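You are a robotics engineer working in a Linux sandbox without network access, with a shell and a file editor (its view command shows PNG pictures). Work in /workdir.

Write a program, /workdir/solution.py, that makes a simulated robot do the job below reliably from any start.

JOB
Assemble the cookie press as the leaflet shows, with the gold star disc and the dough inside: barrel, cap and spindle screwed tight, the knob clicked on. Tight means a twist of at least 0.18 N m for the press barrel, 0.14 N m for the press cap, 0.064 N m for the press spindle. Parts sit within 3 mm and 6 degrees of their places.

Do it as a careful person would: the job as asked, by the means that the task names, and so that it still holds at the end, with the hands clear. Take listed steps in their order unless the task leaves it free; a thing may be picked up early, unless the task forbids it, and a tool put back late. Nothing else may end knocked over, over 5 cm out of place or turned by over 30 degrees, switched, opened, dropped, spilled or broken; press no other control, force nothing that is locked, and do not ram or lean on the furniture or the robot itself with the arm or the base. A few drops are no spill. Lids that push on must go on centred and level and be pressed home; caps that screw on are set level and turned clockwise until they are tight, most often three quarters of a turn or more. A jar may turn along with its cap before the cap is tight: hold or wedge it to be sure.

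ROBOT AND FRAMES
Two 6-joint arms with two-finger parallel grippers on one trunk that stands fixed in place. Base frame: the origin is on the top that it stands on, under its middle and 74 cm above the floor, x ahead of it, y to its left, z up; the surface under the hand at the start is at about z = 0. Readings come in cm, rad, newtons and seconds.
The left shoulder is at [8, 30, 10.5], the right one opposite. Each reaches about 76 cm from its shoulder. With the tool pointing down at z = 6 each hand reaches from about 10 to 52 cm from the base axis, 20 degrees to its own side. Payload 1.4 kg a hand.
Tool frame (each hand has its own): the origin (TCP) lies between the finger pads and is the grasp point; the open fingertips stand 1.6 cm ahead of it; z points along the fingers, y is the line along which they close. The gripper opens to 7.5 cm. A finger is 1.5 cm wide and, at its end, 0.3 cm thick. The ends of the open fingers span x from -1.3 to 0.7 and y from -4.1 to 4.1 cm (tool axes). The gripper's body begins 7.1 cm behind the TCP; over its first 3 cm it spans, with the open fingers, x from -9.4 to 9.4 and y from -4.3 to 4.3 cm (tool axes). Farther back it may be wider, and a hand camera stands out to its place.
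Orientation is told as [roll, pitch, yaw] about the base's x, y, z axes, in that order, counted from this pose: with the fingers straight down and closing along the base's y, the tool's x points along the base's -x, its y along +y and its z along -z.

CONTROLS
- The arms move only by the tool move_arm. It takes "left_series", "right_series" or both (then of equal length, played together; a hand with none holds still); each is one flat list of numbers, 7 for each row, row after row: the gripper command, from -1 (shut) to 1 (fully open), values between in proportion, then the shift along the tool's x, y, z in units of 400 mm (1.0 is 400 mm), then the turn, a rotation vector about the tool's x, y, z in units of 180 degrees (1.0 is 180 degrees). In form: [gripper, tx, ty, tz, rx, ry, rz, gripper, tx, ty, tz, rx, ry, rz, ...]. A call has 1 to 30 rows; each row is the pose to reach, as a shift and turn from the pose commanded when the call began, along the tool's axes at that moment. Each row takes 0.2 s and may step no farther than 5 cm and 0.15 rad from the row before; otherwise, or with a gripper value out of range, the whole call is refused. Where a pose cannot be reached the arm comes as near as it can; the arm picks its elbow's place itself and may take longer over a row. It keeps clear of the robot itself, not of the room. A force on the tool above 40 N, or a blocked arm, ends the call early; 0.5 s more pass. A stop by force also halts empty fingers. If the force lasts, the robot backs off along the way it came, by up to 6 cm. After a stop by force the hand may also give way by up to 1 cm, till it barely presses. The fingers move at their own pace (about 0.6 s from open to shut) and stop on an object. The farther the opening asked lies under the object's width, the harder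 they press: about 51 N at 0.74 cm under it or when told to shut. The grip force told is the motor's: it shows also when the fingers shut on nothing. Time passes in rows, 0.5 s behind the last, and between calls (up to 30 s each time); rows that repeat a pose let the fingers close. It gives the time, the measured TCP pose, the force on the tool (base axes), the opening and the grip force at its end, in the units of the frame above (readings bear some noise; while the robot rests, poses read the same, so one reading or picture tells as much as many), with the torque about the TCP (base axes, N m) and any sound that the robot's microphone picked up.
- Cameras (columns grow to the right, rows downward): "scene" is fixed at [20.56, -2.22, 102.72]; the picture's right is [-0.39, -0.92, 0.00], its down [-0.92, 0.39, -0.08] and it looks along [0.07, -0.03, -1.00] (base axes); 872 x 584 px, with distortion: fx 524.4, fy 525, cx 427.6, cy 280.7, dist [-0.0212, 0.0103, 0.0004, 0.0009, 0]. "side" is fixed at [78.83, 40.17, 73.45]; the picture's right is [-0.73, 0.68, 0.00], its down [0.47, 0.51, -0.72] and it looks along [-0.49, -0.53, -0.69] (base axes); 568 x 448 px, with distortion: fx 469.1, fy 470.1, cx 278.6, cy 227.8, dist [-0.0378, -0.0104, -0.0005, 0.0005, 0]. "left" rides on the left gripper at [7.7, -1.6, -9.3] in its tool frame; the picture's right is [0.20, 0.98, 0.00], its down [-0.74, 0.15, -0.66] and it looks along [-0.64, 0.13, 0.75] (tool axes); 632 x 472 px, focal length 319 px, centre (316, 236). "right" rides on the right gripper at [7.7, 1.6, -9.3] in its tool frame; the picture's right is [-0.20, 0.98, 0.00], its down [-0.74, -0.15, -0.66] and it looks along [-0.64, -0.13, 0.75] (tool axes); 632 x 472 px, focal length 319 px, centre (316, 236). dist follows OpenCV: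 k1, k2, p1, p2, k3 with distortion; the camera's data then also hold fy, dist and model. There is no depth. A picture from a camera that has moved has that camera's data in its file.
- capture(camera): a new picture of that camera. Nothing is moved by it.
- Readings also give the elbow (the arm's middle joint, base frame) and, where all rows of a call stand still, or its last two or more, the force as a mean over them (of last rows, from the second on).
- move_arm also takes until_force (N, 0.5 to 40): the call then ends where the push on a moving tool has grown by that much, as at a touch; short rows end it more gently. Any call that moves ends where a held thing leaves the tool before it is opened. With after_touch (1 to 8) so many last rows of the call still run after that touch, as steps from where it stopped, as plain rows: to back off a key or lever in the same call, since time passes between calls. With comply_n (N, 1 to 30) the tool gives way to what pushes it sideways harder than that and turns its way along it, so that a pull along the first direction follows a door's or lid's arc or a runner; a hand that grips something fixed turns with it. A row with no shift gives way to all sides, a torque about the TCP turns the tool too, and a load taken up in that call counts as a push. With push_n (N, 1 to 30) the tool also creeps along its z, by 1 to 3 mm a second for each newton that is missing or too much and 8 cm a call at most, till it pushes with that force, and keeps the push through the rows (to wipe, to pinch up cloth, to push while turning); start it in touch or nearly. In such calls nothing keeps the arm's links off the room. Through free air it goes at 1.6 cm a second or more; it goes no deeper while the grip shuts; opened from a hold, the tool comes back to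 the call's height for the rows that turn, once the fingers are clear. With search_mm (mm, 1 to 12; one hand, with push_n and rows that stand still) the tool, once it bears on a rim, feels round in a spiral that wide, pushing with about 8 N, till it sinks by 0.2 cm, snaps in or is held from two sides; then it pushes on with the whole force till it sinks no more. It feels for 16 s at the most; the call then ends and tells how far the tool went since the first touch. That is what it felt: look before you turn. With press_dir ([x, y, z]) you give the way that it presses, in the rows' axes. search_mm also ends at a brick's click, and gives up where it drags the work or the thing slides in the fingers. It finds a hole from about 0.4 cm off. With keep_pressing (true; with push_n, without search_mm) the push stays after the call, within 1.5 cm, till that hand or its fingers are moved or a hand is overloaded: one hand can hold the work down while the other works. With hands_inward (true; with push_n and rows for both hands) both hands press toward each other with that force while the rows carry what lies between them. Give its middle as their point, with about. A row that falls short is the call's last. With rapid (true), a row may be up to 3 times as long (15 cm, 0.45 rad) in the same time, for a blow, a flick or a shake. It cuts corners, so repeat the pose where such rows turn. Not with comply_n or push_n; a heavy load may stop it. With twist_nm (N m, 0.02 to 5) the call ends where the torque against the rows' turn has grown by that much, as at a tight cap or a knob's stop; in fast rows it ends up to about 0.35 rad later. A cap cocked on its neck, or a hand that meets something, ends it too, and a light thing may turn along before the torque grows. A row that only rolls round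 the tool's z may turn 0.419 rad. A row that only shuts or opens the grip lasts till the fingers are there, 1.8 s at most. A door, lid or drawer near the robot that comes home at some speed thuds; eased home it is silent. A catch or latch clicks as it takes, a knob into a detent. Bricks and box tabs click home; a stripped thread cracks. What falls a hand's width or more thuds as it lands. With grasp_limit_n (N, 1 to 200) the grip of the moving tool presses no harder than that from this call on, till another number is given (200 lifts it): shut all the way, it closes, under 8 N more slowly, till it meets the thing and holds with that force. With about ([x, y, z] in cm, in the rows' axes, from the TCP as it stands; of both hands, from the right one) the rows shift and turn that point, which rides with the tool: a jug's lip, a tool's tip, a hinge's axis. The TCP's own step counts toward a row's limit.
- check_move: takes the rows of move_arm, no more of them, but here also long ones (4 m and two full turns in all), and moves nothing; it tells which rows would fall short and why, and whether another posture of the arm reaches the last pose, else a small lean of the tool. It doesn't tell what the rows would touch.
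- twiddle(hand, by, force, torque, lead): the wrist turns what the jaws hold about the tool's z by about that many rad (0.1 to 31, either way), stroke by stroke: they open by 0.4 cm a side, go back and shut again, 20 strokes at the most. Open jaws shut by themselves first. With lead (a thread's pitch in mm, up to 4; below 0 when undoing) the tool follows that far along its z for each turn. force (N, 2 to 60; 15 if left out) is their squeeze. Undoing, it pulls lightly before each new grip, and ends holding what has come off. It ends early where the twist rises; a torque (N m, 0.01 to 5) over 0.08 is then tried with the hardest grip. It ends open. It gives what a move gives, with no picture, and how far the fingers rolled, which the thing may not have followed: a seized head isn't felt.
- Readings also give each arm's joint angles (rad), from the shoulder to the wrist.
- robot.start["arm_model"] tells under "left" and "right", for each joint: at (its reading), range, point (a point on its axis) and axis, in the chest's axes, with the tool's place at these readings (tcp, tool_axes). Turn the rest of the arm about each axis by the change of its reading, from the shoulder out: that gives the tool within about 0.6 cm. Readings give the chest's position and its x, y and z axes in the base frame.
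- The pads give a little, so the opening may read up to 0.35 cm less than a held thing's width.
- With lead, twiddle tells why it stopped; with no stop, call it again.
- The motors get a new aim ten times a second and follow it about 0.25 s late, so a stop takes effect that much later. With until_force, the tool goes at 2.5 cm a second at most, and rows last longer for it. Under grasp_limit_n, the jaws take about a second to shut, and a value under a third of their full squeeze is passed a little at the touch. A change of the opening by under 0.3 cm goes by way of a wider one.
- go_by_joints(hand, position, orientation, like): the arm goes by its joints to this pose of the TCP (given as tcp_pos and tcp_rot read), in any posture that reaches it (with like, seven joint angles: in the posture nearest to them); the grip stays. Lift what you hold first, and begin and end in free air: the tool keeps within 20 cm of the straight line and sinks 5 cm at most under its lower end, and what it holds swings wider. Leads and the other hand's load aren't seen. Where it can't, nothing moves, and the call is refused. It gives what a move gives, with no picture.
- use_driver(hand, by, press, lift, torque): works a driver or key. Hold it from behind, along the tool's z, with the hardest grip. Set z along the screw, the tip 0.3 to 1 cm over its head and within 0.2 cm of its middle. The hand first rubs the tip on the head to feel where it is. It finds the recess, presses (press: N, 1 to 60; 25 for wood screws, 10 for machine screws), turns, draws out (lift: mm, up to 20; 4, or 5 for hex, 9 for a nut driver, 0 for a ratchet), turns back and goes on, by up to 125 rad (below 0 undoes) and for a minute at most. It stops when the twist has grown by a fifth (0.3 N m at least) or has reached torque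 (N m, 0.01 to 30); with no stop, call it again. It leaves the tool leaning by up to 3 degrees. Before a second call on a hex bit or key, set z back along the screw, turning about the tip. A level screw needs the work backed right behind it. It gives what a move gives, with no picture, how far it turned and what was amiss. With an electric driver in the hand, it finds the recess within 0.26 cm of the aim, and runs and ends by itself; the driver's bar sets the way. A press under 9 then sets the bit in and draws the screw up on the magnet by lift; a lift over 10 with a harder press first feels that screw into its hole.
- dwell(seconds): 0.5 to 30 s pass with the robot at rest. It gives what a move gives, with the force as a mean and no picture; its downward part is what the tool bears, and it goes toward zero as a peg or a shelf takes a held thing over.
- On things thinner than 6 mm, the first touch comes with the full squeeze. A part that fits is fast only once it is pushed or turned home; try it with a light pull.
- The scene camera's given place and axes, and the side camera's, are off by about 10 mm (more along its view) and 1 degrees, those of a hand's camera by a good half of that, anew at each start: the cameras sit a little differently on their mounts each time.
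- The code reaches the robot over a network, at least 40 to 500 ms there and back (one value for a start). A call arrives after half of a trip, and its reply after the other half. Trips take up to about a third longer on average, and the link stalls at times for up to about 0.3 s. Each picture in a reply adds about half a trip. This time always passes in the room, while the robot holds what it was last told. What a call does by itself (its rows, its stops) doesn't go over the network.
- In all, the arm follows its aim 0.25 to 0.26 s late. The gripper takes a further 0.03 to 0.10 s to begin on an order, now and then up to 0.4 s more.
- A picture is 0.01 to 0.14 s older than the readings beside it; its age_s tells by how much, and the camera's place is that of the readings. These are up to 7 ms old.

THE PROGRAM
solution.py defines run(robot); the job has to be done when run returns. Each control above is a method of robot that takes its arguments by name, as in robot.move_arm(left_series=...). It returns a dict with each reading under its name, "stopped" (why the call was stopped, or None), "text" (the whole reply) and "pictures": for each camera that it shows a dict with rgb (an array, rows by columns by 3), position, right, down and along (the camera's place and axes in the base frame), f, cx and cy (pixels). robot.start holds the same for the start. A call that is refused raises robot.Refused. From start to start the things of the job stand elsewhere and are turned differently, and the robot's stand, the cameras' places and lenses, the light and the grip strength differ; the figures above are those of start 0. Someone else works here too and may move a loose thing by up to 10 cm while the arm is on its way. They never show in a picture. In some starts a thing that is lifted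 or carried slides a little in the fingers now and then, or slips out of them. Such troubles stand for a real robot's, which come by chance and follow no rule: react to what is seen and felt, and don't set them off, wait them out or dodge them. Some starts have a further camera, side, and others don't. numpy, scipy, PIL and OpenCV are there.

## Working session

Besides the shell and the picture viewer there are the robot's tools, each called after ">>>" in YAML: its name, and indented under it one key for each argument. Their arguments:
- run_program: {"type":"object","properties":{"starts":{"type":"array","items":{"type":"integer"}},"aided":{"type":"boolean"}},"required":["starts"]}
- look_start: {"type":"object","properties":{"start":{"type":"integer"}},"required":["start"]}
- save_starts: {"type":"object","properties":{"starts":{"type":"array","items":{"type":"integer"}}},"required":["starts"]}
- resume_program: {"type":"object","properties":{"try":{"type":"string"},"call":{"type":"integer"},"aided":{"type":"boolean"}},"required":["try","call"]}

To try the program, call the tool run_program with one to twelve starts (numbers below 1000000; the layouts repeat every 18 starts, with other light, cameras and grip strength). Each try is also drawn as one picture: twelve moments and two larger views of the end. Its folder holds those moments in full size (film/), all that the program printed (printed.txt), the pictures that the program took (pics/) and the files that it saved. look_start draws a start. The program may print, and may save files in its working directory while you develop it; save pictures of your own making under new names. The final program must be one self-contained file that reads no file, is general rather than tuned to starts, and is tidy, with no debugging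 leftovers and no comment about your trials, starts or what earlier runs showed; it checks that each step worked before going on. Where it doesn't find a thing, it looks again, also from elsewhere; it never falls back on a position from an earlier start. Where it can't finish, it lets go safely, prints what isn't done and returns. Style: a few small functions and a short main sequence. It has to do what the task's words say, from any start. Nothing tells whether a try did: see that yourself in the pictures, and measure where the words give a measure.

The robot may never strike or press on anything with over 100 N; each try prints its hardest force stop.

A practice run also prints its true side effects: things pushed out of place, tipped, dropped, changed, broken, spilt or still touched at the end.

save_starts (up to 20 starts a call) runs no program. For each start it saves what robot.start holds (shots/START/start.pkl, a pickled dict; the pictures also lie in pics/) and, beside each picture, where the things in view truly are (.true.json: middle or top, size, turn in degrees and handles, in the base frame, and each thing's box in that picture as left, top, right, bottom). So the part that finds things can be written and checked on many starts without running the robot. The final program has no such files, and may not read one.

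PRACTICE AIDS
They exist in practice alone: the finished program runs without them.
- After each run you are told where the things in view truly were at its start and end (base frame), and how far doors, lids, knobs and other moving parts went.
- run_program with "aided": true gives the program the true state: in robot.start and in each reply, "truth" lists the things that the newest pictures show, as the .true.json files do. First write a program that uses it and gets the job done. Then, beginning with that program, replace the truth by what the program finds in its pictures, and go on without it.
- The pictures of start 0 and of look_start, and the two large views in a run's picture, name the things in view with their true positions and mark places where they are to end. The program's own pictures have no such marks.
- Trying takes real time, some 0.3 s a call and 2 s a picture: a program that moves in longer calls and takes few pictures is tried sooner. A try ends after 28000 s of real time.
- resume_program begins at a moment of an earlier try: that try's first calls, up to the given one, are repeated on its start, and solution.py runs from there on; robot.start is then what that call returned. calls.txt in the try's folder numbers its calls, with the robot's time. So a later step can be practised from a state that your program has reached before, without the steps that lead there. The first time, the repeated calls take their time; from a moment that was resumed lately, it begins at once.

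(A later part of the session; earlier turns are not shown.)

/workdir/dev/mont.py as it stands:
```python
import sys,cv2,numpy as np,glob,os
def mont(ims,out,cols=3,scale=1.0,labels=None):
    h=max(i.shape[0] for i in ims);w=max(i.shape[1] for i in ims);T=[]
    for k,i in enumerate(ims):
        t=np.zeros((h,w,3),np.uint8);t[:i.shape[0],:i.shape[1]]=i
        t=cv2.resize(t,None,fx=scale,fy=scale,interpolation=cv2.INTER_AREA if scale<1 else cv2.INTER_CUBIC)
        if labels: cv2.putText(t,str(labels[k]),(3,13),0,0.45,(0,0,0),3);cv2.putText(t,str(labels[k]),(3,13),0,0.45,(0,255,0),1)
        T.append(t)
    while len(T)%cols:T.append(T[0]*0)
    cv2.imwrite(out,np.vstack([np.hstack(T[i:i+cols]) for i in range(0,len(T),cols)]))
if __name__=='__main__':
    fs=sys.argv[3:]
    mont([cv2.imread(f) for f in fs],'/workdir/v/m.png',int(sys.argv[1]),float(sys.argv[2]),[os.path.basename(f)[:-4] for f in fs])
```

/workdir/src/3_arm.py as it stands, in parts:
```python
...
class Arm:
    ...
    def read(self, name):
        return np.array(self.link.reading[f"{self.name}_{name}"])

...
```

```bash
cd /workdir; cat src/7_press.py; cat dev/build.py dev/m6.py dev/st.py
```

```text
# ---------------------------------------------------------------- building the press

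# In the leaflet's order: the heights of a part's underside in the press where it is let go, and where it belongs.
LEVELS = {"disc": (4.5, 1.2), "seal": (4.5, 1.57), "barrel": (2.9, 2), "dough": (7.5, 1.58), "piston": (11.95, 9.6),
          "cap": (12.75, 11.85), "spindle": (14.7, 13.1), "knob": (21.1, 20.5)}
TWISTS = {"barrel": .45, "cap": .35, "spindle": .18}  # well over what counts as tight
PITCHES = {"barrel": .3, "cap": .3, "spindle": .4}
FOOT_HOLD = Grasp(2.4, .8, 6, (70, 75, 80))
SITTING = np.array([.15, .15, .4, .05, .05, .01])


def look_at_press(bench, part):
    """Views of the top of the press, from both hands where there is room."""
    press = bench.parts["foot"]
    mouth = apply(press.pose(), (press.height + .5) * Z)[0]
    for arm in bench.arms:
        if arm.parked():
            with contextlib.suppress(Trouble):
                bench.watch(arm, mouth, 1.2 if bench.other(arm).parked() else .5, (part, press))
    views = bench.look(*(arm for arm in bench.arms if not arm.parked()))
    for view in views:
        view.doubt *= 1 if view.camera is part.carrier else 5
    return views


def measure(bench, part):
    """Looks at a part that is held over the press, and gives its offset."""
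    press, views = bench.parts["foot"], look_at_press(bench, part)
    press.put(bench.upright(press), STILL)
    if bench.refit(views, part, press) < .18:
        raise Trouble(f"I don't see the {part.name} at the press")
    note('measure', np.array(offset(part, press)))  # DEV
    truth(bench, 'foot', part.name)  # DEV
    return offset(part, press)


def bring(bench, part, goal):
    """Carries a part over the goal, standing it up first where it needs another grip."""
    for _ in range(3):
        if (reached := carry(bench, part, [goal, *havens(bench, part)])) is goal:
            return
        set_down(bench, part, reached)
        bench.take_stock()
        bench.whim += .5
    raise Trouble(f"I can't bring the {part.name} to the press")


def insert(bench, part):
    """Fetches a part, lines it up over the press and lowers it in. A thin one is left to drop from the mouth."""
    press, level = bench.parts["foot"], LEVELS[part.name][0]
    bring(bench, part, Goal(press.pose() @ along(Z, level), press.height + 1.4 - level))
    arm, entry = part.carrier, max(level, press.height - .6)

    def tool(height):
        return press.pose() @ along(Z, height) @ inv(part.pose())

    measure(bench, part)
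    for attempt in range(7):
        fingertips = apply(inv(part.pose()), FINGER * [1, 0, 1])[:, 2].min()
        arm.settle(tool(press.height + max(.45, .3 - fingertips * (level > press.height))), .08)
        off, seen, tilt = measure(bench, part)
        if (off < .08 + .02 * attempt or off < .25 and seen < press.height) and tilt < .05 + .02 * attempt:
            if level > press.height:
                return
            lower(arm, tool(entry), 1)
            off, seen, _ = measure(bench, part)
            if seen < entry + .25 and (off < (.15 if part.name == "cap" else .3) or level < entry):
                return lower(arm, tool(level), 0) if level < entry else None
            arm.glide(along(Z, .8) @ arm.tcp(), .2)
    raise Trouble(f"the {part.name} does not go in")


def check_seat(bench, name, level):
    """Looks whether the part sits in the press, about at this level. If so, it counts as a piece of the press."""
    part, press = bench.parts.setdefault(name, Part(name)), bench.parts["foot"]
    bench.lost.add(name)
    press.add(name, level)
    try:
        views = look_at_press(bench, part)
        bench.park()
        views += bench.look(bench.fixed[0])
        bench.refit(views, press)
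    finally:
        press.remove(name)
    part.put(press.pose() @ along(Z, level), SITTING)
    adjust(views, [part, press])
    off, seen, tilt = offset(part, press)
    note('seat', name, np.array([off, seen, tilt]), np.array([view.merit(part, [press]) for view in views]))  # DEV
    truth(bench, 'foot', part.name)  # DEV
    if max(view.merit(part, [press]) for view in views) < {"disc": .9, "seal": .6, "dough": .2}.get(name, .3):
        raise Trouble(f"I don't see the {name} in the press")
    start, seat = LEVELS[name]
    if off > .45 or tilt > .1 or not seat - .35 < seen < (start if name in TWISTS else seat) + .35:
        raise Trouble(f"the {name} does not sit right")
    bench.lost.remove(name)
    del bench.parts[name]
    press.add(name, level if abs(seen - level) < .35 else seen)


def plan_stroke(bench, press, name):
    """The arm, and the longest run of tool poses round a piece of the press that it can follow."""
    grasp, plans = GRASPS[name][0], []
    for arm, lean in itertools.product(bench.arms, range(0, 70, 10)):
        tool = along(Z, press.levels[name]) @ tools(grasp, lean)
        cost = grasp_costs(bench, arm, press, press.pose(), tool, grasp.width, [bench.other(arm)])
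        good = np.tile((cost < 3) & (arm.solve(press.pose() @ tool)[:, 3] < HIGHEST[3] - .1), 2)
        for first in np.flatnonzero(good[:len(tool)]):
            if (count := np.argmin(np.r_[good[first:], False])) > 4:
                plans.append(Plan(lean / 8 - count, arm, grasp, np.roll(tool, -first, 0)[:count]))
    if not plans:
        raise Trouble(f"there is no room to work at the {name}")
    return cheapest(plans)


def stroke(bench, press, plan, steps, push, **stop):
    """Grips anew and turns by up to so many of the plan's steps, pushing along the press. Tells if it got through."""
    arm, axis = plan.arm, -press.pose()[:3, 2]
    arm.grip(gape(plan.grasp.width))
    reached = norm(unpose(inv(arm.tcp()) @ press.pose() @ plan.tool)[:, 3:], axis=1).argmin()
    arm.move(arm.rows(press.pose() @ plan.tool[reached::-1]))
    bench.refit(bench.look(arm), press)
    arm.settle(press.pose() @ plan.tool[0], .2)
    arm.grip(0, 200 if stop else 40)
    if not -.45 < arm.read("width") - plan.grasp.width < .2:
        raise Trouble("the fingers missed the part to be turned")
    angles = np.arange(0, np.pi / 18 * min(steps, len(plan.tool) - 1), .025 if stop else .087)
    poses = press.pose() @ about(Z, -angles) @ plan.tool[0]
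    arm.move(arm.rows(poses[[0, 0, 0]], np.outer([.3, .6, 1], push * axis)))
    through = arm.play(arm.rows(poses, push * axis, hum=0 if stop else 1.3), **stop)
    if not through and "torque grew" not in bench.link.reading["text"]:
        raise Trouble("the turning hand was stopped")
    note('stroke', -arm.read("wrist_torque") @ axis, 'F', arm.read("wrist_force"), 'off', arm.tcp()[:3, 3] - poses[-1, :3, 3], 'turned', norm(unpose(inv(poses[0]) @ arm.tcp())[3:]), 'w', arm.read("width"))  # DEV
    arm.move(arm.rows(arm.tcp()[None]))
    truth(bench, 'foot', *list(press.levels)[-2:])  # DEV
    return through


def run_down(bench, name):
    """Screws a piece down its thread, pushing so that the press stays put on the table."""
    press, seat = bench.parts["foot"], LEVELS[name][1]
    plan = plan_stroke(bench, press, name)
    close_on(bench, press, plan._replace(tool=plan.tool[0]), 20)
    first, sink = press.levels[name], PITCHES[name] / len(AROUND)
    steps = round((first - seat) / sink) + 1
    for done in range(0, steps, len(plan.tool) - 1):
        press.add(name, first - done * sink)
        stroke(bench, press, plan._replace(tool=along(Z, -done * sink) @ plan.tool), steps - done, 12)
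    let_go(plan.arm)


def plan_tightening(bench, press, name):
    """A hold on the foot for one hand, a short stroke for the other, and the moves that tip the press on its edge.

    Standing upright, it leaves no room for both hands."""
    grasp, plans = GRASPS[name][0], [(NO_PLAN, None, None)]
    tool = along(Z, LEVELS[name][1]) @ np.array([tools(grasp, lean) for lean in (0, 10, 20, 30)])
    holds = np.concatenate([tools(FOOT_HOLD, lean) for lean in FOOT_HOLD.leans])
    runs = (np.arange(len(AROUND))[:, None] + np.arange(7)) % len(AROUND)
    for (arm, helper), angle in itertools.product(itertools.permutations(bench.arms), (.26, .38)):
        away = unit((press.pose() - helper.foot)[:3, 3] * [1, 1, 0])
        edge = press.pose()[:3, 3] + press.radius * away
        tip = pose(edge, np.outer(np.linspace(0, angle, 8), np.cross(Z, away))) @ pose(-edge)
        tipped = tip[-1] @ press.pose()
        holding = grasp_costs(bench, helper, press, tipped, holds, FOOT_HOLD.width, [arm]) + angle * press.height / 3
        upright = bench.cost(arm, press.pose() @ tool, gape(grasp.width), (press, helper))
        for i in best(holding, 24)[::2]:
            with helper.supposed_at(tipped @ holds[i]):
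                cost = np.maximum(upright, bench.cost(arm, tipped @ tool, gape(grasp.width), [press]))
            cost = holding[i] + cost[:, runs].max(2) + norm(tool[..., :2, 2], axis=2)
            lean, first = np.unravel_index(cost.argmin(), cost.shape)
            plans.append((Plan(cost.min(), helper, FOOT_HOLD, holds[i]), Plan(0, arm, grasp, tool[lean, runs[first]]), tip))
    return min(plans, key=lambda plan: plan[0].cost)


def tighten(bench, name):
    """One hand holds the press while the other turns a piece till it is tight."""
    press = bench.parts["foot"]
    hold, plan, tip = plan_tightening(bench, press, name)
    if not hold.arm:
        raise Trouble("there is no room for both hands at the press")
    close_on(bench, press, plan._replace(tool=plan.tool[0]), 30)
    plan.arm.move(plan.arm.rows(tip @ plan.arm.tcp(), -1.5 * Z))
    press.put(tip[-1] @ press.pose(), LOOSE / 5)
    try:
        close_on(bench, press, hold, 200)
        if all(stroke(bench, press, plan, 6, 2, twist_nm=TWISTS[name]) for _ in range(12)):
            raise Trouble(f"the {name} does not get tight")
    finally:
        plan.arm.grip(0, 30)
        if hold.arm.opening == 0:
            let_go(hold.arm)
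        bench.travel(hold.arm, PARK)
        plan.arm.move(plan.arm.rows(inv(tip) @ plan.arm.tcp(), -1.5 * Z))
        press.put(inv(tip[-1]) @ press.pose(), STILL)
        let_go(plan.arm)


def press_down(arm):
    """Presses down what the hand holds, ever harder, till it is heard to snap on."""
    T = arm.tcp()
    for force in 7, 13, 20:
        if "snap" not in arm.link.heard:
            arm.move(arm.rows(np.array([T] * 6), -force * Z))
            note('press', force, arm.read('wrist_force'), arm.tcp()[:3, 3] - T[:3, 3])  # DEV
    arm.glide(arm.tcp())


def click_on(bench):
    """Takes a fresh grip on the knob, which has righted itself on the spindle, and presses it on."""
    press = bench.parts["foot"]
    plan = plan_stroke(bench, press, "knob")
    close_on(bench, press, plan._replace(tool=RNG.choice(plan.tool[2:-2])), SQUEEZE["knob"])
    press_down(plan.arm)
    let_go(plan.arm)
    bench.park()
    if "snap" not in bench.link.heard:
        raise Trouble("I did not hear the knob click on")


def mount(bench, name):
    """Adds a part to the press, or goes on with that from where it got to."""
    press, (start, seat) = bench.parts["foot"], LEVELS[name]
    press.put(bench.upright(press), STILL)
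    if name not in press.levels:
        part = bench.parts[name]
        if part.carrier or name not in bench.lost and offset(part, press)[0] > 2:
            bench.link.heard = ""
            insert(bench, part)
            if name == "knob":
                press_down(part.carrier)
            let_go(part.carrier)
        check_seat(bench, name, start if name in TWISTS else seat)
    if name in TWISTS and press.levels[name] > seat:
        save(bench, name + '_on')  # DEV
        run_down(bench, name)
        check_seat(bench, name, seat)
    if press.levels[name] > seat:
        raise Trouble(f"the {name} is not all the way down")
    if name in TWISTS:
        save(bench, name + '_down')  # DEV
        tighten(bench, name)
    if name == "knob" and "snap" not in bench.link.heard:
        click_on(bench)


def persist(bench, name):
    """Does the step for this part, taking stock first, and anew after each mishap. Tells whether it worked."""
    for attempt in range(7):
        bench.whim = .1 + .6 * attempt
        try:
            free_hands(bench)
            bench.take_stock()
            save(bench, name + str(attempt))  # DEV
            if "foot" in bench.lost:
                raise Trouble("I can't find the foot ring")
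            put_handy(bench, bench.parts["foot"]) if name == "foot" else mount(bench, name)
            return True
        except Trouble as trouble:
            print(f"At the {name}: {trouble}.")
            note('TROUBLE', name, trouble)  # DEV
    return False


def give_up(bench):
    """Puts down what is held, and gets the hands clear."""
    with contextlib.suppress(Trouble):
        free_hands(bench)
        bench.park()
        for part in [arm.held for arm in bench.arms if arm.held]:
            put_handy(bench, part)
    with contextlib.suppress(Trouble):
        bench.park()


def run(robot):
    bench, steps = Bench(robot), ["foot", *LEVELS]
    try:
        bench.survey()
    except Trouble as trouble:
        return print(f"Nothing is done: {trouble}.")
    while steps and persist(bench, steps[0]):
        steps.pop(0)
    if steps:
        give_up(bench)
    print("Not done: " + ", ".join(steps) if steps else "The cookie press is assembled.")
"""build.py main.py [state.pkl]: dev solution with hooks (+ stored surveys, or a state to resume from); build.py final"""
import re,glob,sys,pickle,zlib,base64,numpy as np
src=''.join(open(f).read() for f in sorted(glob.glob('/workdir/src/[0-9]*.py')))
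if sys.argv[1]=='final':out=''.join(l for l in src.splitlines(True) if '# DEV' not in l)
else:
    S={}
    if len(sys.argv)>2 and sys.argv[2]!='fresh':S['resume']=pickle.load(open(sys.argv[2],'rb'));print('resume at call',S['resume']['n'])
    elif len(sys.argv)==2:
        for f in sorted(glob.glob('/workdir/runs/*/state_survey.pkl')):
            st=pickle.load(open(f,'rb'))
            for d in st['arms']:d.pop('spread',0)
            S[tuple(np.round(st['fixed'][0]['place'][:3,3],1))]=st
    out=src.replace('def run(robot)','def real_run(robot)')+open('/workdir/dev/hooks.py').read()+open(sys.argv[1]).read()+f"\nFIRST={(re.findall('state_([a-z]+)',sys.argv[-1]) or ['foot'])[0]!r}\nSTATES={base64.b64encode(zlib.compress(pickle.dumps(S)))!r}\n"
compile(out,'solution.py','exec');open('/workdir/solution.py','w').write(out)
def main(robot):
    b=begin(robot);steps=['foot',*LEVELS];steps=steps[steps.index(FIRST):]
    while steps and persist(b,steps[0]):steps.pop(0)
    if steps:give_up(b)
    truth(b,*TILTS);print('left:',steps)
exec(open('/workdir/dev/base.py').read())
_h=open('/workdir/dev/hooks.py').read();exec(_h[_h.index('def restore'):_h.index('def begin')])
def state(f):
    st=pickle.load(open(f if f.endswith('pkl') else f'/workdir/runs/{f}.pkl','rb'));return restore(FakeRobot(st['reading']),st)
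def mkviews(b,vs):
    keep=b.link.reading;views=[]
    for c,lens,r,d in vs:
        b.link.reading=r;v=View({**lens,'rgb':cv2.imdecode(lens['rgb'],1)},next(x for x in b.arms+b.fixed if x.name==c),b.arms);v.doubt=d;views.append(v)
    b.link.reading=keep;return views
def case(f):
    st,vs,ps,k=pickle.load(open(f,'rb'));b=restore(FakeRobot(st['reading']),st);parts=[b.parts[p['name']] for p in ps]
    for p,d in zip(parts,ps):p.put(d['place'],d['doubt'],d['carrier'] and b.arms[d['carrier']=='left']);p.error=d['error']
    return b,mkviews(b,vs),parts,k
import json,os
def surveyed(run):
    """calibrated bench and survey views of a run"""
    b=state(f'{run}/state_survey');keep=b.link.reading;log=pickle.load(open(f'/workdir/runs/{run}/log.pkl','rb'))
    dw=[r for n,c,k,r in log if c=='dwell'][:17];fs=[f for f in sorted(glob.glob(f'/workdir/runs/{run}/pics/*.png')) if '/000_' not in f][:16+len(b.fixed)]
    views=[]
    for f,r in zip(fs,dw[:1]*(len(b.fixed)-1)+dw):
        lens=json.load(open(f[:-3]+'json'));lens['rgb']=cv2.imread(f)[...,::-1].copy();b.link.reading=r
        views.append(View(lens,next(x for x in b.arms+b.fixed if x.name==f[:-4].split('_')[-1]),b.arms))
    b.link.reading=keep;return b,views
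```

```bash
cd /workdir; cat dev/hooks.py dev/base.py dev/sub.py dev/t23.py dev/t30.py dev/t36.py dev/t22.py dev/n.sh dev/sum.py; ls runs | tail -40; df -h /workdir | tail -1
```

```text
# ---------------------------------------------------------------- DEV hooks
import pickle,time,sys,traceback,zlib,base64
np.set_printoptions(precision=2,suppress=True,linewidth=220)
import resource
DEV={'t0':time.time(),'n':0,'pic':0,'log':[],'truth':{}}
def note(*a,level=1):
    s=' '.join(f'{x:.2f}' if isinstance(x,(float,np.floating)) else str(x) for x in a)
    with open('notes.txt','a') as f:f.write(f"{'  '*(level-1)}[{DEV['n']} {time.time()-DEV['t0']:.0f}s] {s}\n")
NAMES={'press foot ring':'foot','star disc':'disc','sealing ring':'seal','dough roll':'dough','press piston':'piston','press barrel':'barrel','press cap':'cap','press spindle':'spindle','press knob':'knob','slit disc':'slit disc'}
_do=Link.do
def do(self,control,**k):
    _do(self,control,**k);DEV['n']+=1;r=self.reading
    DEV['log'].append((DEV['n'],control,k,{a:b for a,b in r.items() if a!='pictures'}))
    odd={a[:60]:str(v)[:140] for a,v in r.items() if v and not a.startswith(('left_','right_','chest','truth','text','pict','clock','stopped ')) and 'allow a turn' not in a}
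    if odd:note('ODD',odd)
Link.do=do
_look=Bench.look
def look(self,*c):
    v=_look(self,*c);DEV['n']+=len(c)
    for x in v:x.reading={a:b for a,b in self.link.reading.items() if a!='pictures'}
    return v
Bench.look=look
def truth(bench,*names):
    r=bench.link.robot.capture(camera='scene');DEV['n']+=1
    t={NAMES.get(x['name']):x for x in r.get('truth',[])}
    DEV['truth']=t;note('TRUE',*[f"{n} {t[n]['centre']} t{t[n]['tilt']} y{t[n]['yaw']:.0f};" for n in names if n in t])
def crop(v,t,things=(),size=300):
    T=v.sees(t.carrier)@t.pose();m=apply(T,t.middle);c=v.pixels(m)[0];r=(t.size+1.2)*v.lens['f']/m[0,2]*norm(m)/m[0,2];k=size/2/r
    im=cv2.warpAffine(v.lens['rgb'][...,::-1].copy(),np.array([[k,0,size/2-k*c.real],[0,k,size/2-k*c.imag]]),(size,size),flags=cv2.INTER_CUBIC)
    for x,col in zip(things,((0,255,0),(255,255,0),(255,0,255))):
        U=v.pixels(apply(v.sees(x.carrier)@x.pose(),v.looks(x,things)[0]))
        for u in (U[v.free(x,v.index(U))]-c)*k:
            if abs(u)<size:cv2.circle(im,(round(u.real+size/2),round(u.imag+size/2)),1,col,-1)
    return im
_refit=Bench.refit
def refit(self,views,*parts,**k):
    hand=views[0].camera in self.arms
    if hand:pickle.dump((dump(self),dumpviews(views),[pv(p) for p in parts],k),open(f"case_{DEV['n']:04d}_{parts[0].name}.pkl",'wb'))
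    b=[p.pose() for p in parts];m=_refit(self,views,*parts,**k)
    note('refit',m,*[f'{p.name} {(p.pose()-T)[:3,3]} ax {(p.pose()-T)[:3,2]}' for p,T in zip(parts,b)],level=1 if hand or m<.45 else 2)
    if hand:cv2.imwrite(f"fit_{DEV['n']:04d}_{parts[0].name}.jpg",np.hstack([crop(v,parts[0],parts) for v in views]))
    return m
Bench.refit=refit
_close=close_on
def close_on(bench,part,plan,force):
    note('close_on',part.name,plan.arm.name,plan.cost,'lean',np.degrees(np.arctan2(-plan.tool[2,0],-plan.tool[2,2])),'h',plan.grasp.height,part.centre())
    try:_close(bench,part,plan,force)
    finally:note(' width',plan.arm.read('width'),'miss',(inv(part.world()@plan.tool)@plan.arm.tcp())[:3,3],'bias',plan.arm.bias*1000)
def pv(p):return {**vars(p),'carrier':p.carrier and p.carrier.name}
def dump(bench):
    return {'n':DEV['n'],'reading':{a:b for a,b in bench.link.reading.items() if a!='pictures'},'lost':bench.lost,'board':vars(bench.board),'fixed':[vars(c) for c in bench.fixed],
        'arms':[{**vars(a),'link':None,'held':a.held and a.held.name} for a in bench.arms],'parts':{k:pv(p) for k,p in bench.parts.items()}}
def dumpviews(views):return [(v.camera.name,{**v.lens,'rgb':cv2.imencode('.png',v.lens['rgb'])[1]},v.reading,v.doubt) for v in views]
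def save(bench,tag):
    bench.link.do('dwell',seconds=.5);pickle.dump(dump(bench),open(f'state_{tag}.pkl','wb'));note('SAVED',tag)
def restore(robot,st):
    b=Bench.__new__(Bench);b.link=Link(robot);mk=lambda C,d:(lambda o:(vars(o).update(d),o)[1])(C.__new__(C))
    b.board=mk(Board,st['board']);b.fixed=[mk(Thing,d) for d in st['fixed']];b.arms=[mk(Arm,d) for d in st['arms']];b.parts={k:mk(Part,d) for k,d in st['parts'].items()};b.lost=set(st['lost'])
    b.fittings=[Part(name,b.board.pose()@pose([x,y,BOARD[2]])) for name,x,y in FITTINGS]
    for a in b.arms:a.link=b.link;a.supposed=None;a.held=a.held and b.parts[a.held]
    for k,p in b.parts.items():
        p.carrier=p.carrier and b.arms[p.carrier=='left']
        if not hasattr(p,'levels'):
            p.levels={k:0};left=len(p.faces)-len(PROFILES[k])
            for m in LEVELS if k=='foot' else ():
                if left>0:p.levels[m]=LEVELS[m][1];left-=len(PROFILES[m])
        p.add(k,0)
    if 'left_width' not in robot.start:b.link.reading=st['reading']
    return b
def begin(robot):
    """Bench after the survey: from a stored state where there is one."""
    S=pickle.loads(zlib.decompress(base64.b64decode(STATES)))
    if 'resume' in S:DEV['n']=S['resume']['n'];return restore(robot,S['resume'])
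    key=tuple(np.round(robot.start['pictures']['scene']['position'],1))
    if key in S:
        b=restore(robot,S[key])
        for arm in b.arms:
            arm.aim=arm.joints();arm.renew_aim();x,y,_=chain(arm.aim)[-1][:3,3]
            arm.move(route([arm.aim,*joint_angles(pose([(x,y,14),(x,y,18)],[0*Y,-.2*Y])@DOWN),PARK]))
    else:b=Bench(robot);b.survey()
    save(b,'survey');return b
def run(robot):
    try:main(robot)
    except Exception:s=traceback.format_exc();note(s);print(s[-120:])
    finally:pickle.dump(DEV['log'],open('log.pkl','wb'));print('took',round(time.time()-DEV['t0']),'cpu',round(time.process_time()),'MB',resource.getrusage(0).ru_maxrss//1000)
import pickle,glob,time,sys
for _f in sorted(glob.glob('/workdir/src/[0-9]*.py')):exec(compile(open(_f).read(),_f,'exec'))
np.set_printoptions(precision=2,suppress=True,linewidth=220);cv2.setNumThreads(1)
MO={'left':pose([7.75,-1.6,-9.31],[-.5995,-.488,1.3025]),'right':pose([7.75,1.6,-9.31],[-.515,-.633,1.690])}
NAMES={'press foot ring':'foot','star disc':'disc','sealing ring':'seal','dough roll':'dough','press piston':'piston','press barrel':'barrel','press cap':'cap','press spindle':'spindle','press knob':'knob','slit disc':'slit disc'}
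def truth_poses(tr):
    o={}
    for t in tr:
        if t['name'] in NAMES:
            a,y=np.radians([t['tilt'],t['yaw']-90]);n=NAMES[t['name']]
            o[n]=pose(t['centre'])@about(Z,y)@about(Y,a)@along(Z,-Part(n).height/2)
        elif 'board' in t['name']:o['board']=pose([*t['centre'][:2],0])@about(Z,np.radians(t['yaw']+90))
    return o
class FakeRobot:
    def __init__(s,start):s.start=start
def load(n):
    st,L=pickle.load(open(f'/workdir/runs/020_start{n}/log.pkl','rb'));r=Link(FakeRobot(st));arms={s:Arm(r,s) for s in('right','left')};views=[];tr=[];cams=dict(arms)
    for c,reading,cap in L:
        p=cap['pictures'][c];tr+=cap['truth'];reading=dict(reading)
        if c in arms:
            arms[c].mount=MO[c];T=told_pose(p)@inv(MO[c])@DOWN;reading[c+'_tcp_pos']=T[:3,3];reading[c+'_tcp_rot']=Rotation.from_matrix(T[:3,:3]).as_euler('xyz')
        else:cams[c]=Thing(told_pose(p),np.array([1,1,1.5,.017,.017,.017]))
        r.reading=reading
        cams[c].wood=np.array([150,110,75],'f4')
        views.append(View(p,cams[c],list(arms.values())))
    return cams,views,truth_poses(tr)
def overlay(view,things,k=1):
    im=cv2.resize(view.lens['rgb'][...,::-1]*(.6+.4*view.free[...,None]),None,fx=k,fy=k,interpolation=cv2.INTER_CUBIC).clip(0,255).astype('u1')
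    for t in things:
        if isinstance(t,Fingers) and t.carrier is not view.camera:continue
        for u in view.pixels(apply(view.sees(t.carrier)@t.pose(),view.looks(t,things)[0])):
            if abs(u)<3000:cv2.circle(im,(int((u.real+.5)*k),int((u.imag+.5)*k)),int(k>1.5),(0,255,0),-1)
    return im
def sheet(ims,cols,scale=1,f='/workdir/v/m.png'):
    h=max(i.shape[0] for i in ims);w=max(i.shape[1] for i in ims);ims=[np.pad(i,((0,h-i.shape[0]),(0,w-i.shape[1]),(0,0))) for i in ims];ims+=[0*ims[0]]*(-len(ims)%cols)
    cv2.imwrite(f,cv2.resize(np.vstack([np.hstack(ims[i:i+cols]) for i in range(0,len(ims),cols)]),None,fx=scale,fy=scale,interpolation=cv2.INTER_AREA))
STARTS=[18,19,21,23,24,25,26,28,29,30,31,34]
def loadcal(n):
    cams,views,tp=load(n)
    for k,(e,w) in pickle.load(open(f'/workdir/dev/cal/cal{n}.pkl','rb'))[0].items():cams[k].error,cams[k].wood=e,w
    return cams,views,{k:board_at(T) if k=='board' else Part(k,T,RESTING*.05) for k,T in tp.items()}
def crop(v,t,things=(),size=260,dots=True):
    T=v.sees(t.carrier)@t.pose();m=apply(T,t.middle);c=v.pixels(m)[0];r=1.25*t.size*v.lens['f']/m[0,2]*norm(m)/m[0,2];k=size/2/r
    im=cv2.warpAffine(v.lens['rgb'][...,::-1].copy(),np.array([[k,0,size/2-k*c.real],[0,k,size/2-k*c.imag]]),(size,size),flags=cv2.INTER_CUBIC)
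    if dots:
        for x in {t,*things}:
            if isinstance(x,Part):
                for u in (v.pixels(apply(v.sees(x.carrier)@x.pose(),v.looks(x,things)[0]))-c)*k:
                    if abs(u)<size:cv2.circle(im,(round(u.real+size/2),round(u.imag+size/2)),1,(0,255,0),-1)
    return im
def board_at(T):
    b=Board();b.put(T,RESTING*.05);return b
def note(*a,**k):pass
def replay(run):
    """(n,control,args,reading,side,aims,q) for each call"""
    aim={};out=[]
    for n,c,k,r in pickle.load(open(f'/workdir/runs/{run}/log.pkl','rb')):
        l=Link(FakeRobot(r));side=k.get('hand') or next((s for s in('right','left') if s+'_series' in k),None);rows=None
        if side is None:side=out[-1][4] if out else 'right'
        a=Arm(l,side)
        if c=='go_by_joints':aim[side]=inv(a.foot)@pose(k['position'],Rotation.from_euler('xyz',k['orientation']).as_rotvec())@DOWN
        if c=='move_arm' and side in aim:
            T=aim[side]@nudge(np.reshape(k[side+'_series'],(-1,7))[:,1:]*np.repeat([40,np.pi],3));aim[side]=T[-1];rows=joint_angles(T)
        out.append((n,c,k,r,side,rows if rows is not None else joint_angles(aim[side])[None] if side in aim else a.joints()[None],a.joints()))
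        if r['stopped']:aim[side]=chain(a.joints())[-1]
    return out
def sub(p,*pairs):
    import glob
    p=glob.glob(f'/workdir/src/{p}*.py')[0] if isinstance(p,int) else p;s=open(p).read()
    for a,b in zip(pairs[::2],pairs[1::2]):
        assert a in s,a
        s=s.replace(a,b)
    open(p,'w').write(s)
def between(p,a,b,new):
    import glob
    p=glob.glob(f'/workdir/src/{p}*.py')[0] if isinstance(p,int) else p;s=open(p).read()
    i=s.index(a);j=s.index(b,i) if b else len(s)
    open(p,'w').write(s[:i]+new+s[j:])
def anysub(*pairs):
    import glob
    for a,b in zip(pairs[::2],pairs[1::2]):
        fs=[f for f in glob.glob('/workdir/src/[0-9]*.py') if a in open(f).read()]
        assert len(fs)==1,(a,fs)
        sub(fs[0],a,b)
"""accuracy of measure on stored cases: t23.py names glob [code]"""
exec(open('/workdir/dev/st.py').read())
import re
def note(*a,**k):pass
if len(sys.argv)>3:exec(sys.argv[3])
for name in sys.argv[1].split(','):
  R=[];t0=time.time();bad=[]
  for f in sorted(glob.glob(f'runs/{sys.argv[2]}/case_*_{name}.pkl')):
    run=f.split('/')[1];n=int(f.split('_')[-2]);t=open(f'runs/{run}/notes.txt').read()
    m=re.search(rf'\[{n+1} \d+s\] TRUE foot \[(.*?)\] t0.*?{name} \[(.*?)\] t(\d+)',t)
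    if not m or run=='041_start41':continue
    b,views,parts,k=case(f)
    if len(parts)<2:continue
    p,press=parts;mer=b.refit(views,*parts)
    e=p.centre()-press.pose()[:3,3]-(np.subtract(eval(m[2]),eval(m[1]))+[0,0,1.7]);tt=int(m[3]);dt=offset(p,press)[2]*57.3-min(tt,180-tt)
    w=[v for v in views if v.camera is not p.carrier] or views
    R.append([norm(e[:2]),e[2],dt,mer,w[0].agreement(p,parts),w[0].merit(p,parts),w[0].shows(p),abs(np.degrees(np.arctan2(*inv(w[0].sees(p.carrier))[1::-1,3])))])
    if norm(e[:2])>.2 or abs(e[2])>.3 or abs(dt)>3.5:print(' ',run,n,np.array(R[-1]))
  R=np.array(R);print(name,len(R),'xy',np.percentile(R[:,0],[50,90,97]),'mean',R.mean(0),'sd',R.std(0),'t',round(time.time()-t0),flush=True)
  for a in range(0,180,30):
    r=R[(R[:,-1]>=a)&(R[:,-1]<a+30)]
    if len(r):print('   bearing',a,len(r),r.mean(0),'max',r[:,0].max().round(2))
exec(open('/workdir/dev/st.py').read())
b,views=surveyed(sys.argv[1]);name=sys.argv[2]
b.lost=set(list(TILTS)[list(TILTS).index(name):])
t=time.time();m,g=find(Part(name),views,b.board,b.known(),0)
for m,g in find.ranked:print(round(m,2),g.centre(),g.pose()[:3,2])
print(time.time()-t,b.board.pose()[:3,3])
exec(open('/workdir/dev/st.py').read())
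_f=Bench.fit_from
def f(s,views,starts,others,br,d):
    r=_f(s,views,starts,others,br,d);p=list(starts)
    print(br,d,np.array(r[:2]),np.array(offset(*p)) if len(p)>1 else p[0].error,np.array([v.agreement(t,others) for t in p for v in views]),np.array([v.merit(t,others) for t in p for v in views]),np.array([v.shows(t) for t in p for v in views]));return r
Bench.fit_from=f
for x in sys.argv[1:]:
    print(x);b,views,parts,k=case(x);b.refit(views,*parts)
exec(open('/workdir/dev/st.py').read())
_h=open('/workdir/dev/hooks.py').read();exec(_h[_h.index('def crop'):_h.index('_refit=')])
def note(*a,**k):print(*a)
rows=[]
for f in sys.argv[1:]:
    b,views,parts,k=case(f);b.refit(views,*parts);print([v.error/v.doubt for v in views],parts[0].pose()[:3,2:].T)
    rows.append(np.hstack([crop(v,parts[0],t,400) for v in (views*2)[:2] for t in ((),parts)]))
cv2.imwrite('v/m.png',np.vstack(rows))
#!/bin/bash
# n.sh run [pattern]: condensed notes
grep -v -E "^  " /workdir/runs/$1/notes.txt | grep -E "${2:-TROUBLE|SAVED|seat|TRUE|stroke|press |ODD|STALLED|close_on|measure|Error}" | sed 's/\] ax \[[^]]*\]/]/g;s/  */ /g' | cut -c1-${3:-170}
import re,sys
for run in sys.argv[1:]:
    out=[];t=open(run+'/notes.txt').read()
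    for name,body in re.findall(r'SAVED (\w+)\n(.*?)(?=SAVED|\Z)',t,re.S):
        s='';m=len(re.findall(r'\] measure',body))
        if m:s+=f' m{m}'
        for c in re.findall(r'cocked (\S+)',body):s+=f' c{float(c):.0f}'
        for c in re.findall(r'seat \w+ \[.*?\] \[(.*?)\]',body):s+=f' s{max(map(float,c.split())):.2f}'
        if name.endswith('down'):s+=' T'+','.join(re.findall(r'stroke (\S+)',body))
        if 'snap' in body:s+=' snap'+re.findall(r'\] press (\d+)',body)[-1]
        if 'TROUBLE' in body:s+=' !!'
        if s:out.append(name[:3]+s)
    print(run[-11:],' |'.join(out).replace('0.','.'))
037_start25
037_start28
038_start18
038_start20
038_start21
038_start23
039_start20
039_start23
040_start19
040_start27
040_start29
040_start30
040_start31
040_start32
040_start33
040_start34
041_start36
041_start37
041_start39
041_start41
041_start43
041_start44
041_start49
041_start71
042_start38
042_start40
042_start42
042_start45
042_start46
042_start47
042_start55
042_start59
043_start48
043_start50
043_start51
043_start52
043_start57
043_start62
043_start65
043_start67
/dev/vda        252G   11G   71G  14% /
```

```bash
cd /workdir; dev/n.sh 043_start67 'seek|learned|TROUBLE' 200 | head -30; ls runs/043_start67 | head -20; ls runs/043_start67/pics | head -12
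```

```text
[59 241s] seek seal 1.32 [32.93 11.31 2.88] [-0. -0. 1.]
[59 244s] seek foot 1.16 [40.55 2.22 2.95] [-0. 0. 1.]
[59 246s] seek cap 1.40 [ 15.16 -21.35 1.55] [0. 0. 1.]
[59 251s] seek disc 0.86 [24.91 12.83 2.86] [-0. -0. 1.]
[59 254s] seek slit disc 0.71 [ 40.69 -11.33 2.77] [ 0. -0. 1.]
[59 260s] seek knob 0.84 [ 27.39 -38.02 2.62] [ 0. -0. 1.]
[59 276s] seek dough 1.22 [15.66 -0.25 1.92] [-1. -0.01 0. ]
[59 302s] seek barrel 0.83 [32.95 -7.53 6.71] [ 0. -0. 1.]
[59 319s] seek piston 0.33 [19.23 -4.14 1.55] [ 0. -0. 1.]
[59 342s] seek spindle 0.91 [ 33.86 -18.84 2.22] [0.98 0.16 0.12]
[59 354s] learned 18 [0.63 0.57 0.6 0.65 0.58 0.53 0.64 0.59 0.72 0.6 0.64 0.7 0.63 0.46 0.75 0.7 0.72 0.59]
[80 426s] seek piston 0.48 [ 19.48 -23.4 2.1 ] [-0.99 -0.13 0. ]
[91 462s] seek piston 0.46 [ 19.53 -22.99 2.1 ] [-0.99 -0.16 0. ]
[91 479s] seek piston 0.48 [ 11.4 -25.63 0.84] [ 0.8 -0.01 -0.6 ]
[500 1373s] TROUBLE piston I find no way to handle the piston
[507 1383s] TROUBLE piston I find no way to handle the piston
[514 1393s] TROUBLE piston I find no way to handle the piston
[521 1402s] TROUBLE piston I find no way to handle the piston
[528 1411s] TROUBLE piston I find no way to handle the piston
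[535 1419s] TROUBLE piston I find no way to handle the piston
[542 1427s] TROUBLE piston I find no way to handle the piston
calls.txt
case_0096_foot.pkl
case_0105_foot.pkl
case_0109_foot.pkl
case_0115_foot.pkl
case_0128_disc.pkl
case_0135_disc.pkl
case_0140_disc.pkl
case_0147_disc.pkl
case_0158_foot.pkl
case_0170_seal.pkl
case_0177_seal.pkl
case_0182_seal.pkl
case_0190_seal.pkl
case_0200_foot.pkl
case_0212_barrel.pkl
case_0218_barrel.pkl
case_0224_barrel.pkl
case_0231_barrel.pkl
case_0236_barrel.pkl
000_left.json
000_left.png
000_right.json
000_right.png
000_scene.json
000_scene.png
000_side.json
000_side.png
007_scene.json
007_scene.png
008_side.json
008_side.png
```

```bash
cd /workdir; python3 dev/mont.py 2 1 runs/043_start67/pics/007_scene.png runs/043_start67/pics/008_side.png
```

```text
(no output)
```

View /workdir/v/m.png

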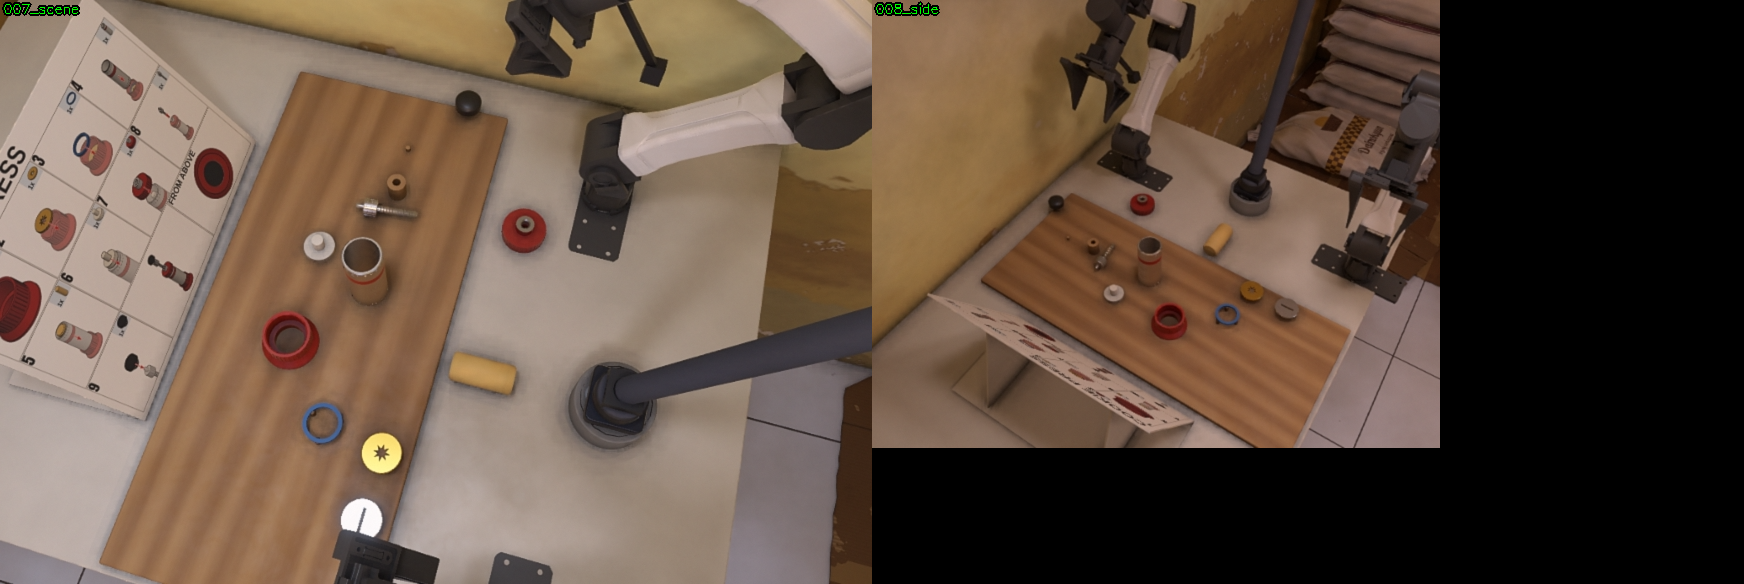

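```bash
cd /workdir; cat > dev/t37.py <<'E'
import re,glob,collections,numpy as np
D=collections.defaultdict(list);E=collections.defaultdict(list)
for f in sorted(glob.glob('runs/04*/notes.txt')):
    t=open(f).read();a,b=t.split('SAVED survey') if 'SAVED survey' in t else ('',t)
    for n,m in re.findall(r'seek ([a-z ]+) (-?[\d.]+)',a):D[n].append(float(m))
    for n,m in re.findall(r'seek ([a-z ]+) (-?[\d.]+)',b):E[n].append((f[5:16][-2:],float(m)))
for n in D:print(n,np.sort(D[n]));print('   later',E[n])
E
python3 dev/t37.py
```

```text
seal [1.2  1.26 1.29 1.3  1.31 1.32 1.32 1.34 1.34 1.34 1.35 1.35 1.35 1.35
 1.36 1.36 1.37 1.38 1.38 1.39 1.4  1.4  1.4  1.4  1.41 1.41 1.43 1.43
 1.43 1.43 1.43 1.46]
   later []
foot [1.02 1.03 1.03 1.05 1.08 1.09 1.1  1.13 1.14 1.15 1.16 1.16 1.16 1.16
 1.17 1.18 1.19 1.19 1.2  1.2  1.2  1.22 1.22 1.23 1.24 1.27 1.28 1.34
 1.34 1.35 1.35 1.38]
   later [('19', 1.31), ('19', 1.14), ('19', 0.18), ('19', 0.12), ('19', 0.03), ('19', 0.08), ('19', 0.07), ('19', 0.06), ('19', 0.0), ('19', 0.13), ('19', 0.01), ('19', 0.13), ('19', 0.11), ('19', 0.17), ('19', 0.15), ('19', 0.02), ('19', 0.09), ('19', 0.1), ('19', 0.11), ('19', 0.0), ('19', 0.19), ('19', 0.01), ('19', 0.16), ('19', 0.12), ('19', 0.18), ('19', 0.15), ('19', 0.02), ('19', 0.08), ('19', 0.1), ('19', 0.05), ('19', 0.0), ('19', 0.12), ('19', 0.01), ('19', 0.15), ('19', 0.15), ('19', 0.14), ('19', 0.11), ('19', 0.01), ('19', 0.05), ('19', 0.09), ('19', 0.09), ('19', 0.0), ('19', 0.2), ('19', 0.05), ('19', 0.0), ('19', 0.12), ('33', 1.13), ('37', 0.52), ('37', 0.46), ('37', 0.37), ('37', 0.0), ('37', 0.06), ('37', 0.35), ('37', 0.0), ('37', 0.0), ('37', 0.08), ('37', 0.11), ('37', 0.0), ('37', 0.38), ('37', 0.21), ('37', 0.22), ('37', 0.0), ('37', 0.0), ('37', 0.32), ('37', 0.12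), ('37', 0.5), ('37', 0.2), ('37', 0.23), ('37', 0.0), ('37', 0.0), ('37', 0.06), ('37', 0.11), ('37', 0.49), ('37', 0.22), ('37', 0.24), ('37', 0.0), ('37', 0.0), ('37', 0.26), ('37', 0.14), ('37', 0.47), ('37', 0.26), ('37', 0.25), ('37', 0.0), ('37', 0.0), ('37', 0.06), ('37', 0.12), ('37', 0.56), ('41', 0.47), ('41', 0.41), ('41', 0.43), ('41', 0.39), ('41', 0.09), ('41', 0.14), ('41', 0.13), ('41', 0.27), ('41', 0.25), ('41', 0.47), ('41', 0.39), ('41', 0.48), ('41', 0.37), ('41', 0.09), ('41', 0.12), ('41', 0.14), ('41', 0.27), ('41', 0.25), ('41', 0.49), ('41', 0.42), ('41', 0.46), ('41', 0.39), ('41', 0.09), ('41', 0.16), ('41', 0.09), ('41', 0.43), ('41', 0.16), ('41', 0.49), ('41', 0.42), ('41', 0.41), ('41', 0.4), ('41', 0.08), ('41', 0.16), ('41', 0.11), ('41', 0.32), ('41', 0.21), ('41', 0.48), ('41', 0.42), ('41', 0.35), ('41', 0.38), ('41', 0.09), ('41', 0.15), ('41', 0.09), ('41', 0.41), ('41', 0.22), ('41', 0.46), ('41', 0.42), ('41', 0.39), ('41', 0.42), ('41', 0.09), ('41', 0.14), ('41', 0.08), ('41', 0.4), ('41', 0.15), ('41', 0.48), ('41', 0.43), ('41', 0.43), ('41', 0.42), ('41', 0.09), ('41', 0.13), ('41', 0.14), ('41', 0.44), ('41', 0.19), ('50', 1.22), ('51', 1.26)]
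cap [0.71 0.71 0.9  0.99 0.99 1.04 1.12 1.15 1.17 1.18 1.18 1.19 1.21 1.22
 1.24 1.24 1.26 1.29 1.31 1.31 1.33 1.33 1.35 1.35 1.35 1.36 1.36 1.36
 1.39 1.4  1.4  1.47]
   later [('19', 1.5), ('19', 1.3), ('19', 1.32), ('45', 1.31), ('62', 1.36)]
disc [0.79 0.8  0.84 0.84 0.86 0.86 0.88 0.89 0.89 0.93 0.95 0.96 0.96 0.96
 0.97 0.97 1.02 1.02 1.03 1.05 1.05 1.06 1.07 1.08 1.1  1.1  1.11 1.13
 1.14 1.15 1.18 1.2 ]
   later [('31', 0.55), ('46', 1.04), ('47', 0.32), ('47', 0.32), ('47', 0.32), ('47', 0.23), ('47', 0.19), ('47', 0.23), ('47', 0.31), ('47', 0.15), ('47', 0.2), ('47', 0.32), ('47', 0.32), ('47', 0.32), ('47', 0.25), ('47', 0.25), ('47', 0.25), ('47', 0.32), ('47', 0.2), ('47', 0.24), ('47', 0.3), ('47', 0.3), ('47', 0.3), ('47', 0.23), ('47', 0.2), ('47', 0.23), ('47', 0.3), ('47', 0.17), ('47', 0.22), ('47', 0.32), ('47', 0.32), ('47', 0.32), ('47', 0.22), ('47', 0.23), ('47', 0.24), ('47', 0.32), ('47', 0.17), ('47', 0.24), ('47', 0.3), ('47', 0.3), ('47', 0.3), ('47', 0.28), ('47', 0.22), ('47', 0.23), ('47', 0.29), ('47', 0.14), ('47', 0.23), ('47', 0.31), ('47', 0.3), ('47', 0.3), ('47', 0.26), ('47', 0.24), ('47', 0.24), ('47', 0.3), ('47', 0.26), ('47', 0.23), ('48', 0.71)]
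slit disc [0.71 0.82 0.88 0.91 0.96 0.96 0.96 0.98 1.   1.03 1.05 1.05 1.07 1.09
 1.13 1.14 1.14 1.15 1.15 1.15 1.17 1.17 1.17 1.18 1.2  1.22 1.23 1.25
 1.26 1.27 1.33 1.37]
   later []
knob [0.84 0.98 1.11 1.11 1.11 1.12 1.13 1.14 1.15 1.21 1.24 1.24 1.24 1.25
 1.26 1.26 1.26 1.26 1.28 1.29 1.29 1.29 1.3  1.33 1.33 1.34 1.38 1.38
 1.44 1.44 1.54 1.57]
   later [('34', 1.26), ('44', 1.29), ('71', 1.27)]
dough [0.77 0.77 0.79 0.82 0.86 0.86 0.86 0.86 0.87 0.87 0.88 0.9  0.92 0.94
 0.95 0.97 0.99 0.99 1.02 1.02 1.02 1.05 1.09 1.16 1.2  1.21 1.21 1.22
 1.22 1.23 1.25 1.35]
   later []
barrel [0.77 0.77 0.83 0.85 0.87 0.87 0.87 0.87 0.88 0.88 0.88 0.89 0.89 0.9
 0.91 0.92 0.93 0.93 0.93 0.94 0.96 0.97 0.99 0.99 1.01 1.01 1.03 1.03
 1.07 1.09 1.14 1.14]
   later [('45', 0.91)]
piston [0.33 0.6  0.61 0.65 0.66 0.68 0.71 0.74 0.79 0.85 0.92 0.97 1.   1.1
 1.1  1.17 1.18 1.19 1.23 1.24 1.25 1.27 1.27 1.29 1.29 1.31 1.34 1.35
 1.37 1.43 1.45 1.46]
   later [('31', 1.32), ('45', 1.51), ('67', 0.48), ('67', 0.46), ('67', 0.48)]
spindle [0.15 0.36 0.54 0.81 0.87 0.89 0.89 0.9  0.91 0.93 0.93 0.95 0.95 0.95
 0.97 0.98 0.99 1.   1.   1.01 1.02 1.02 1.02 1.03 1.04 1.04 1.04 1.05
 1.05 1.07 1.12 1.14]
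   later [('30', 0.97), ('37', 0.6), ('37', 0.57), ('37', 0.96), ('45', 0.13), ('45', 0.11), ('45', 1.02), ('48', 0.46), ('48', 0.42), ('48', 0.89)]
```

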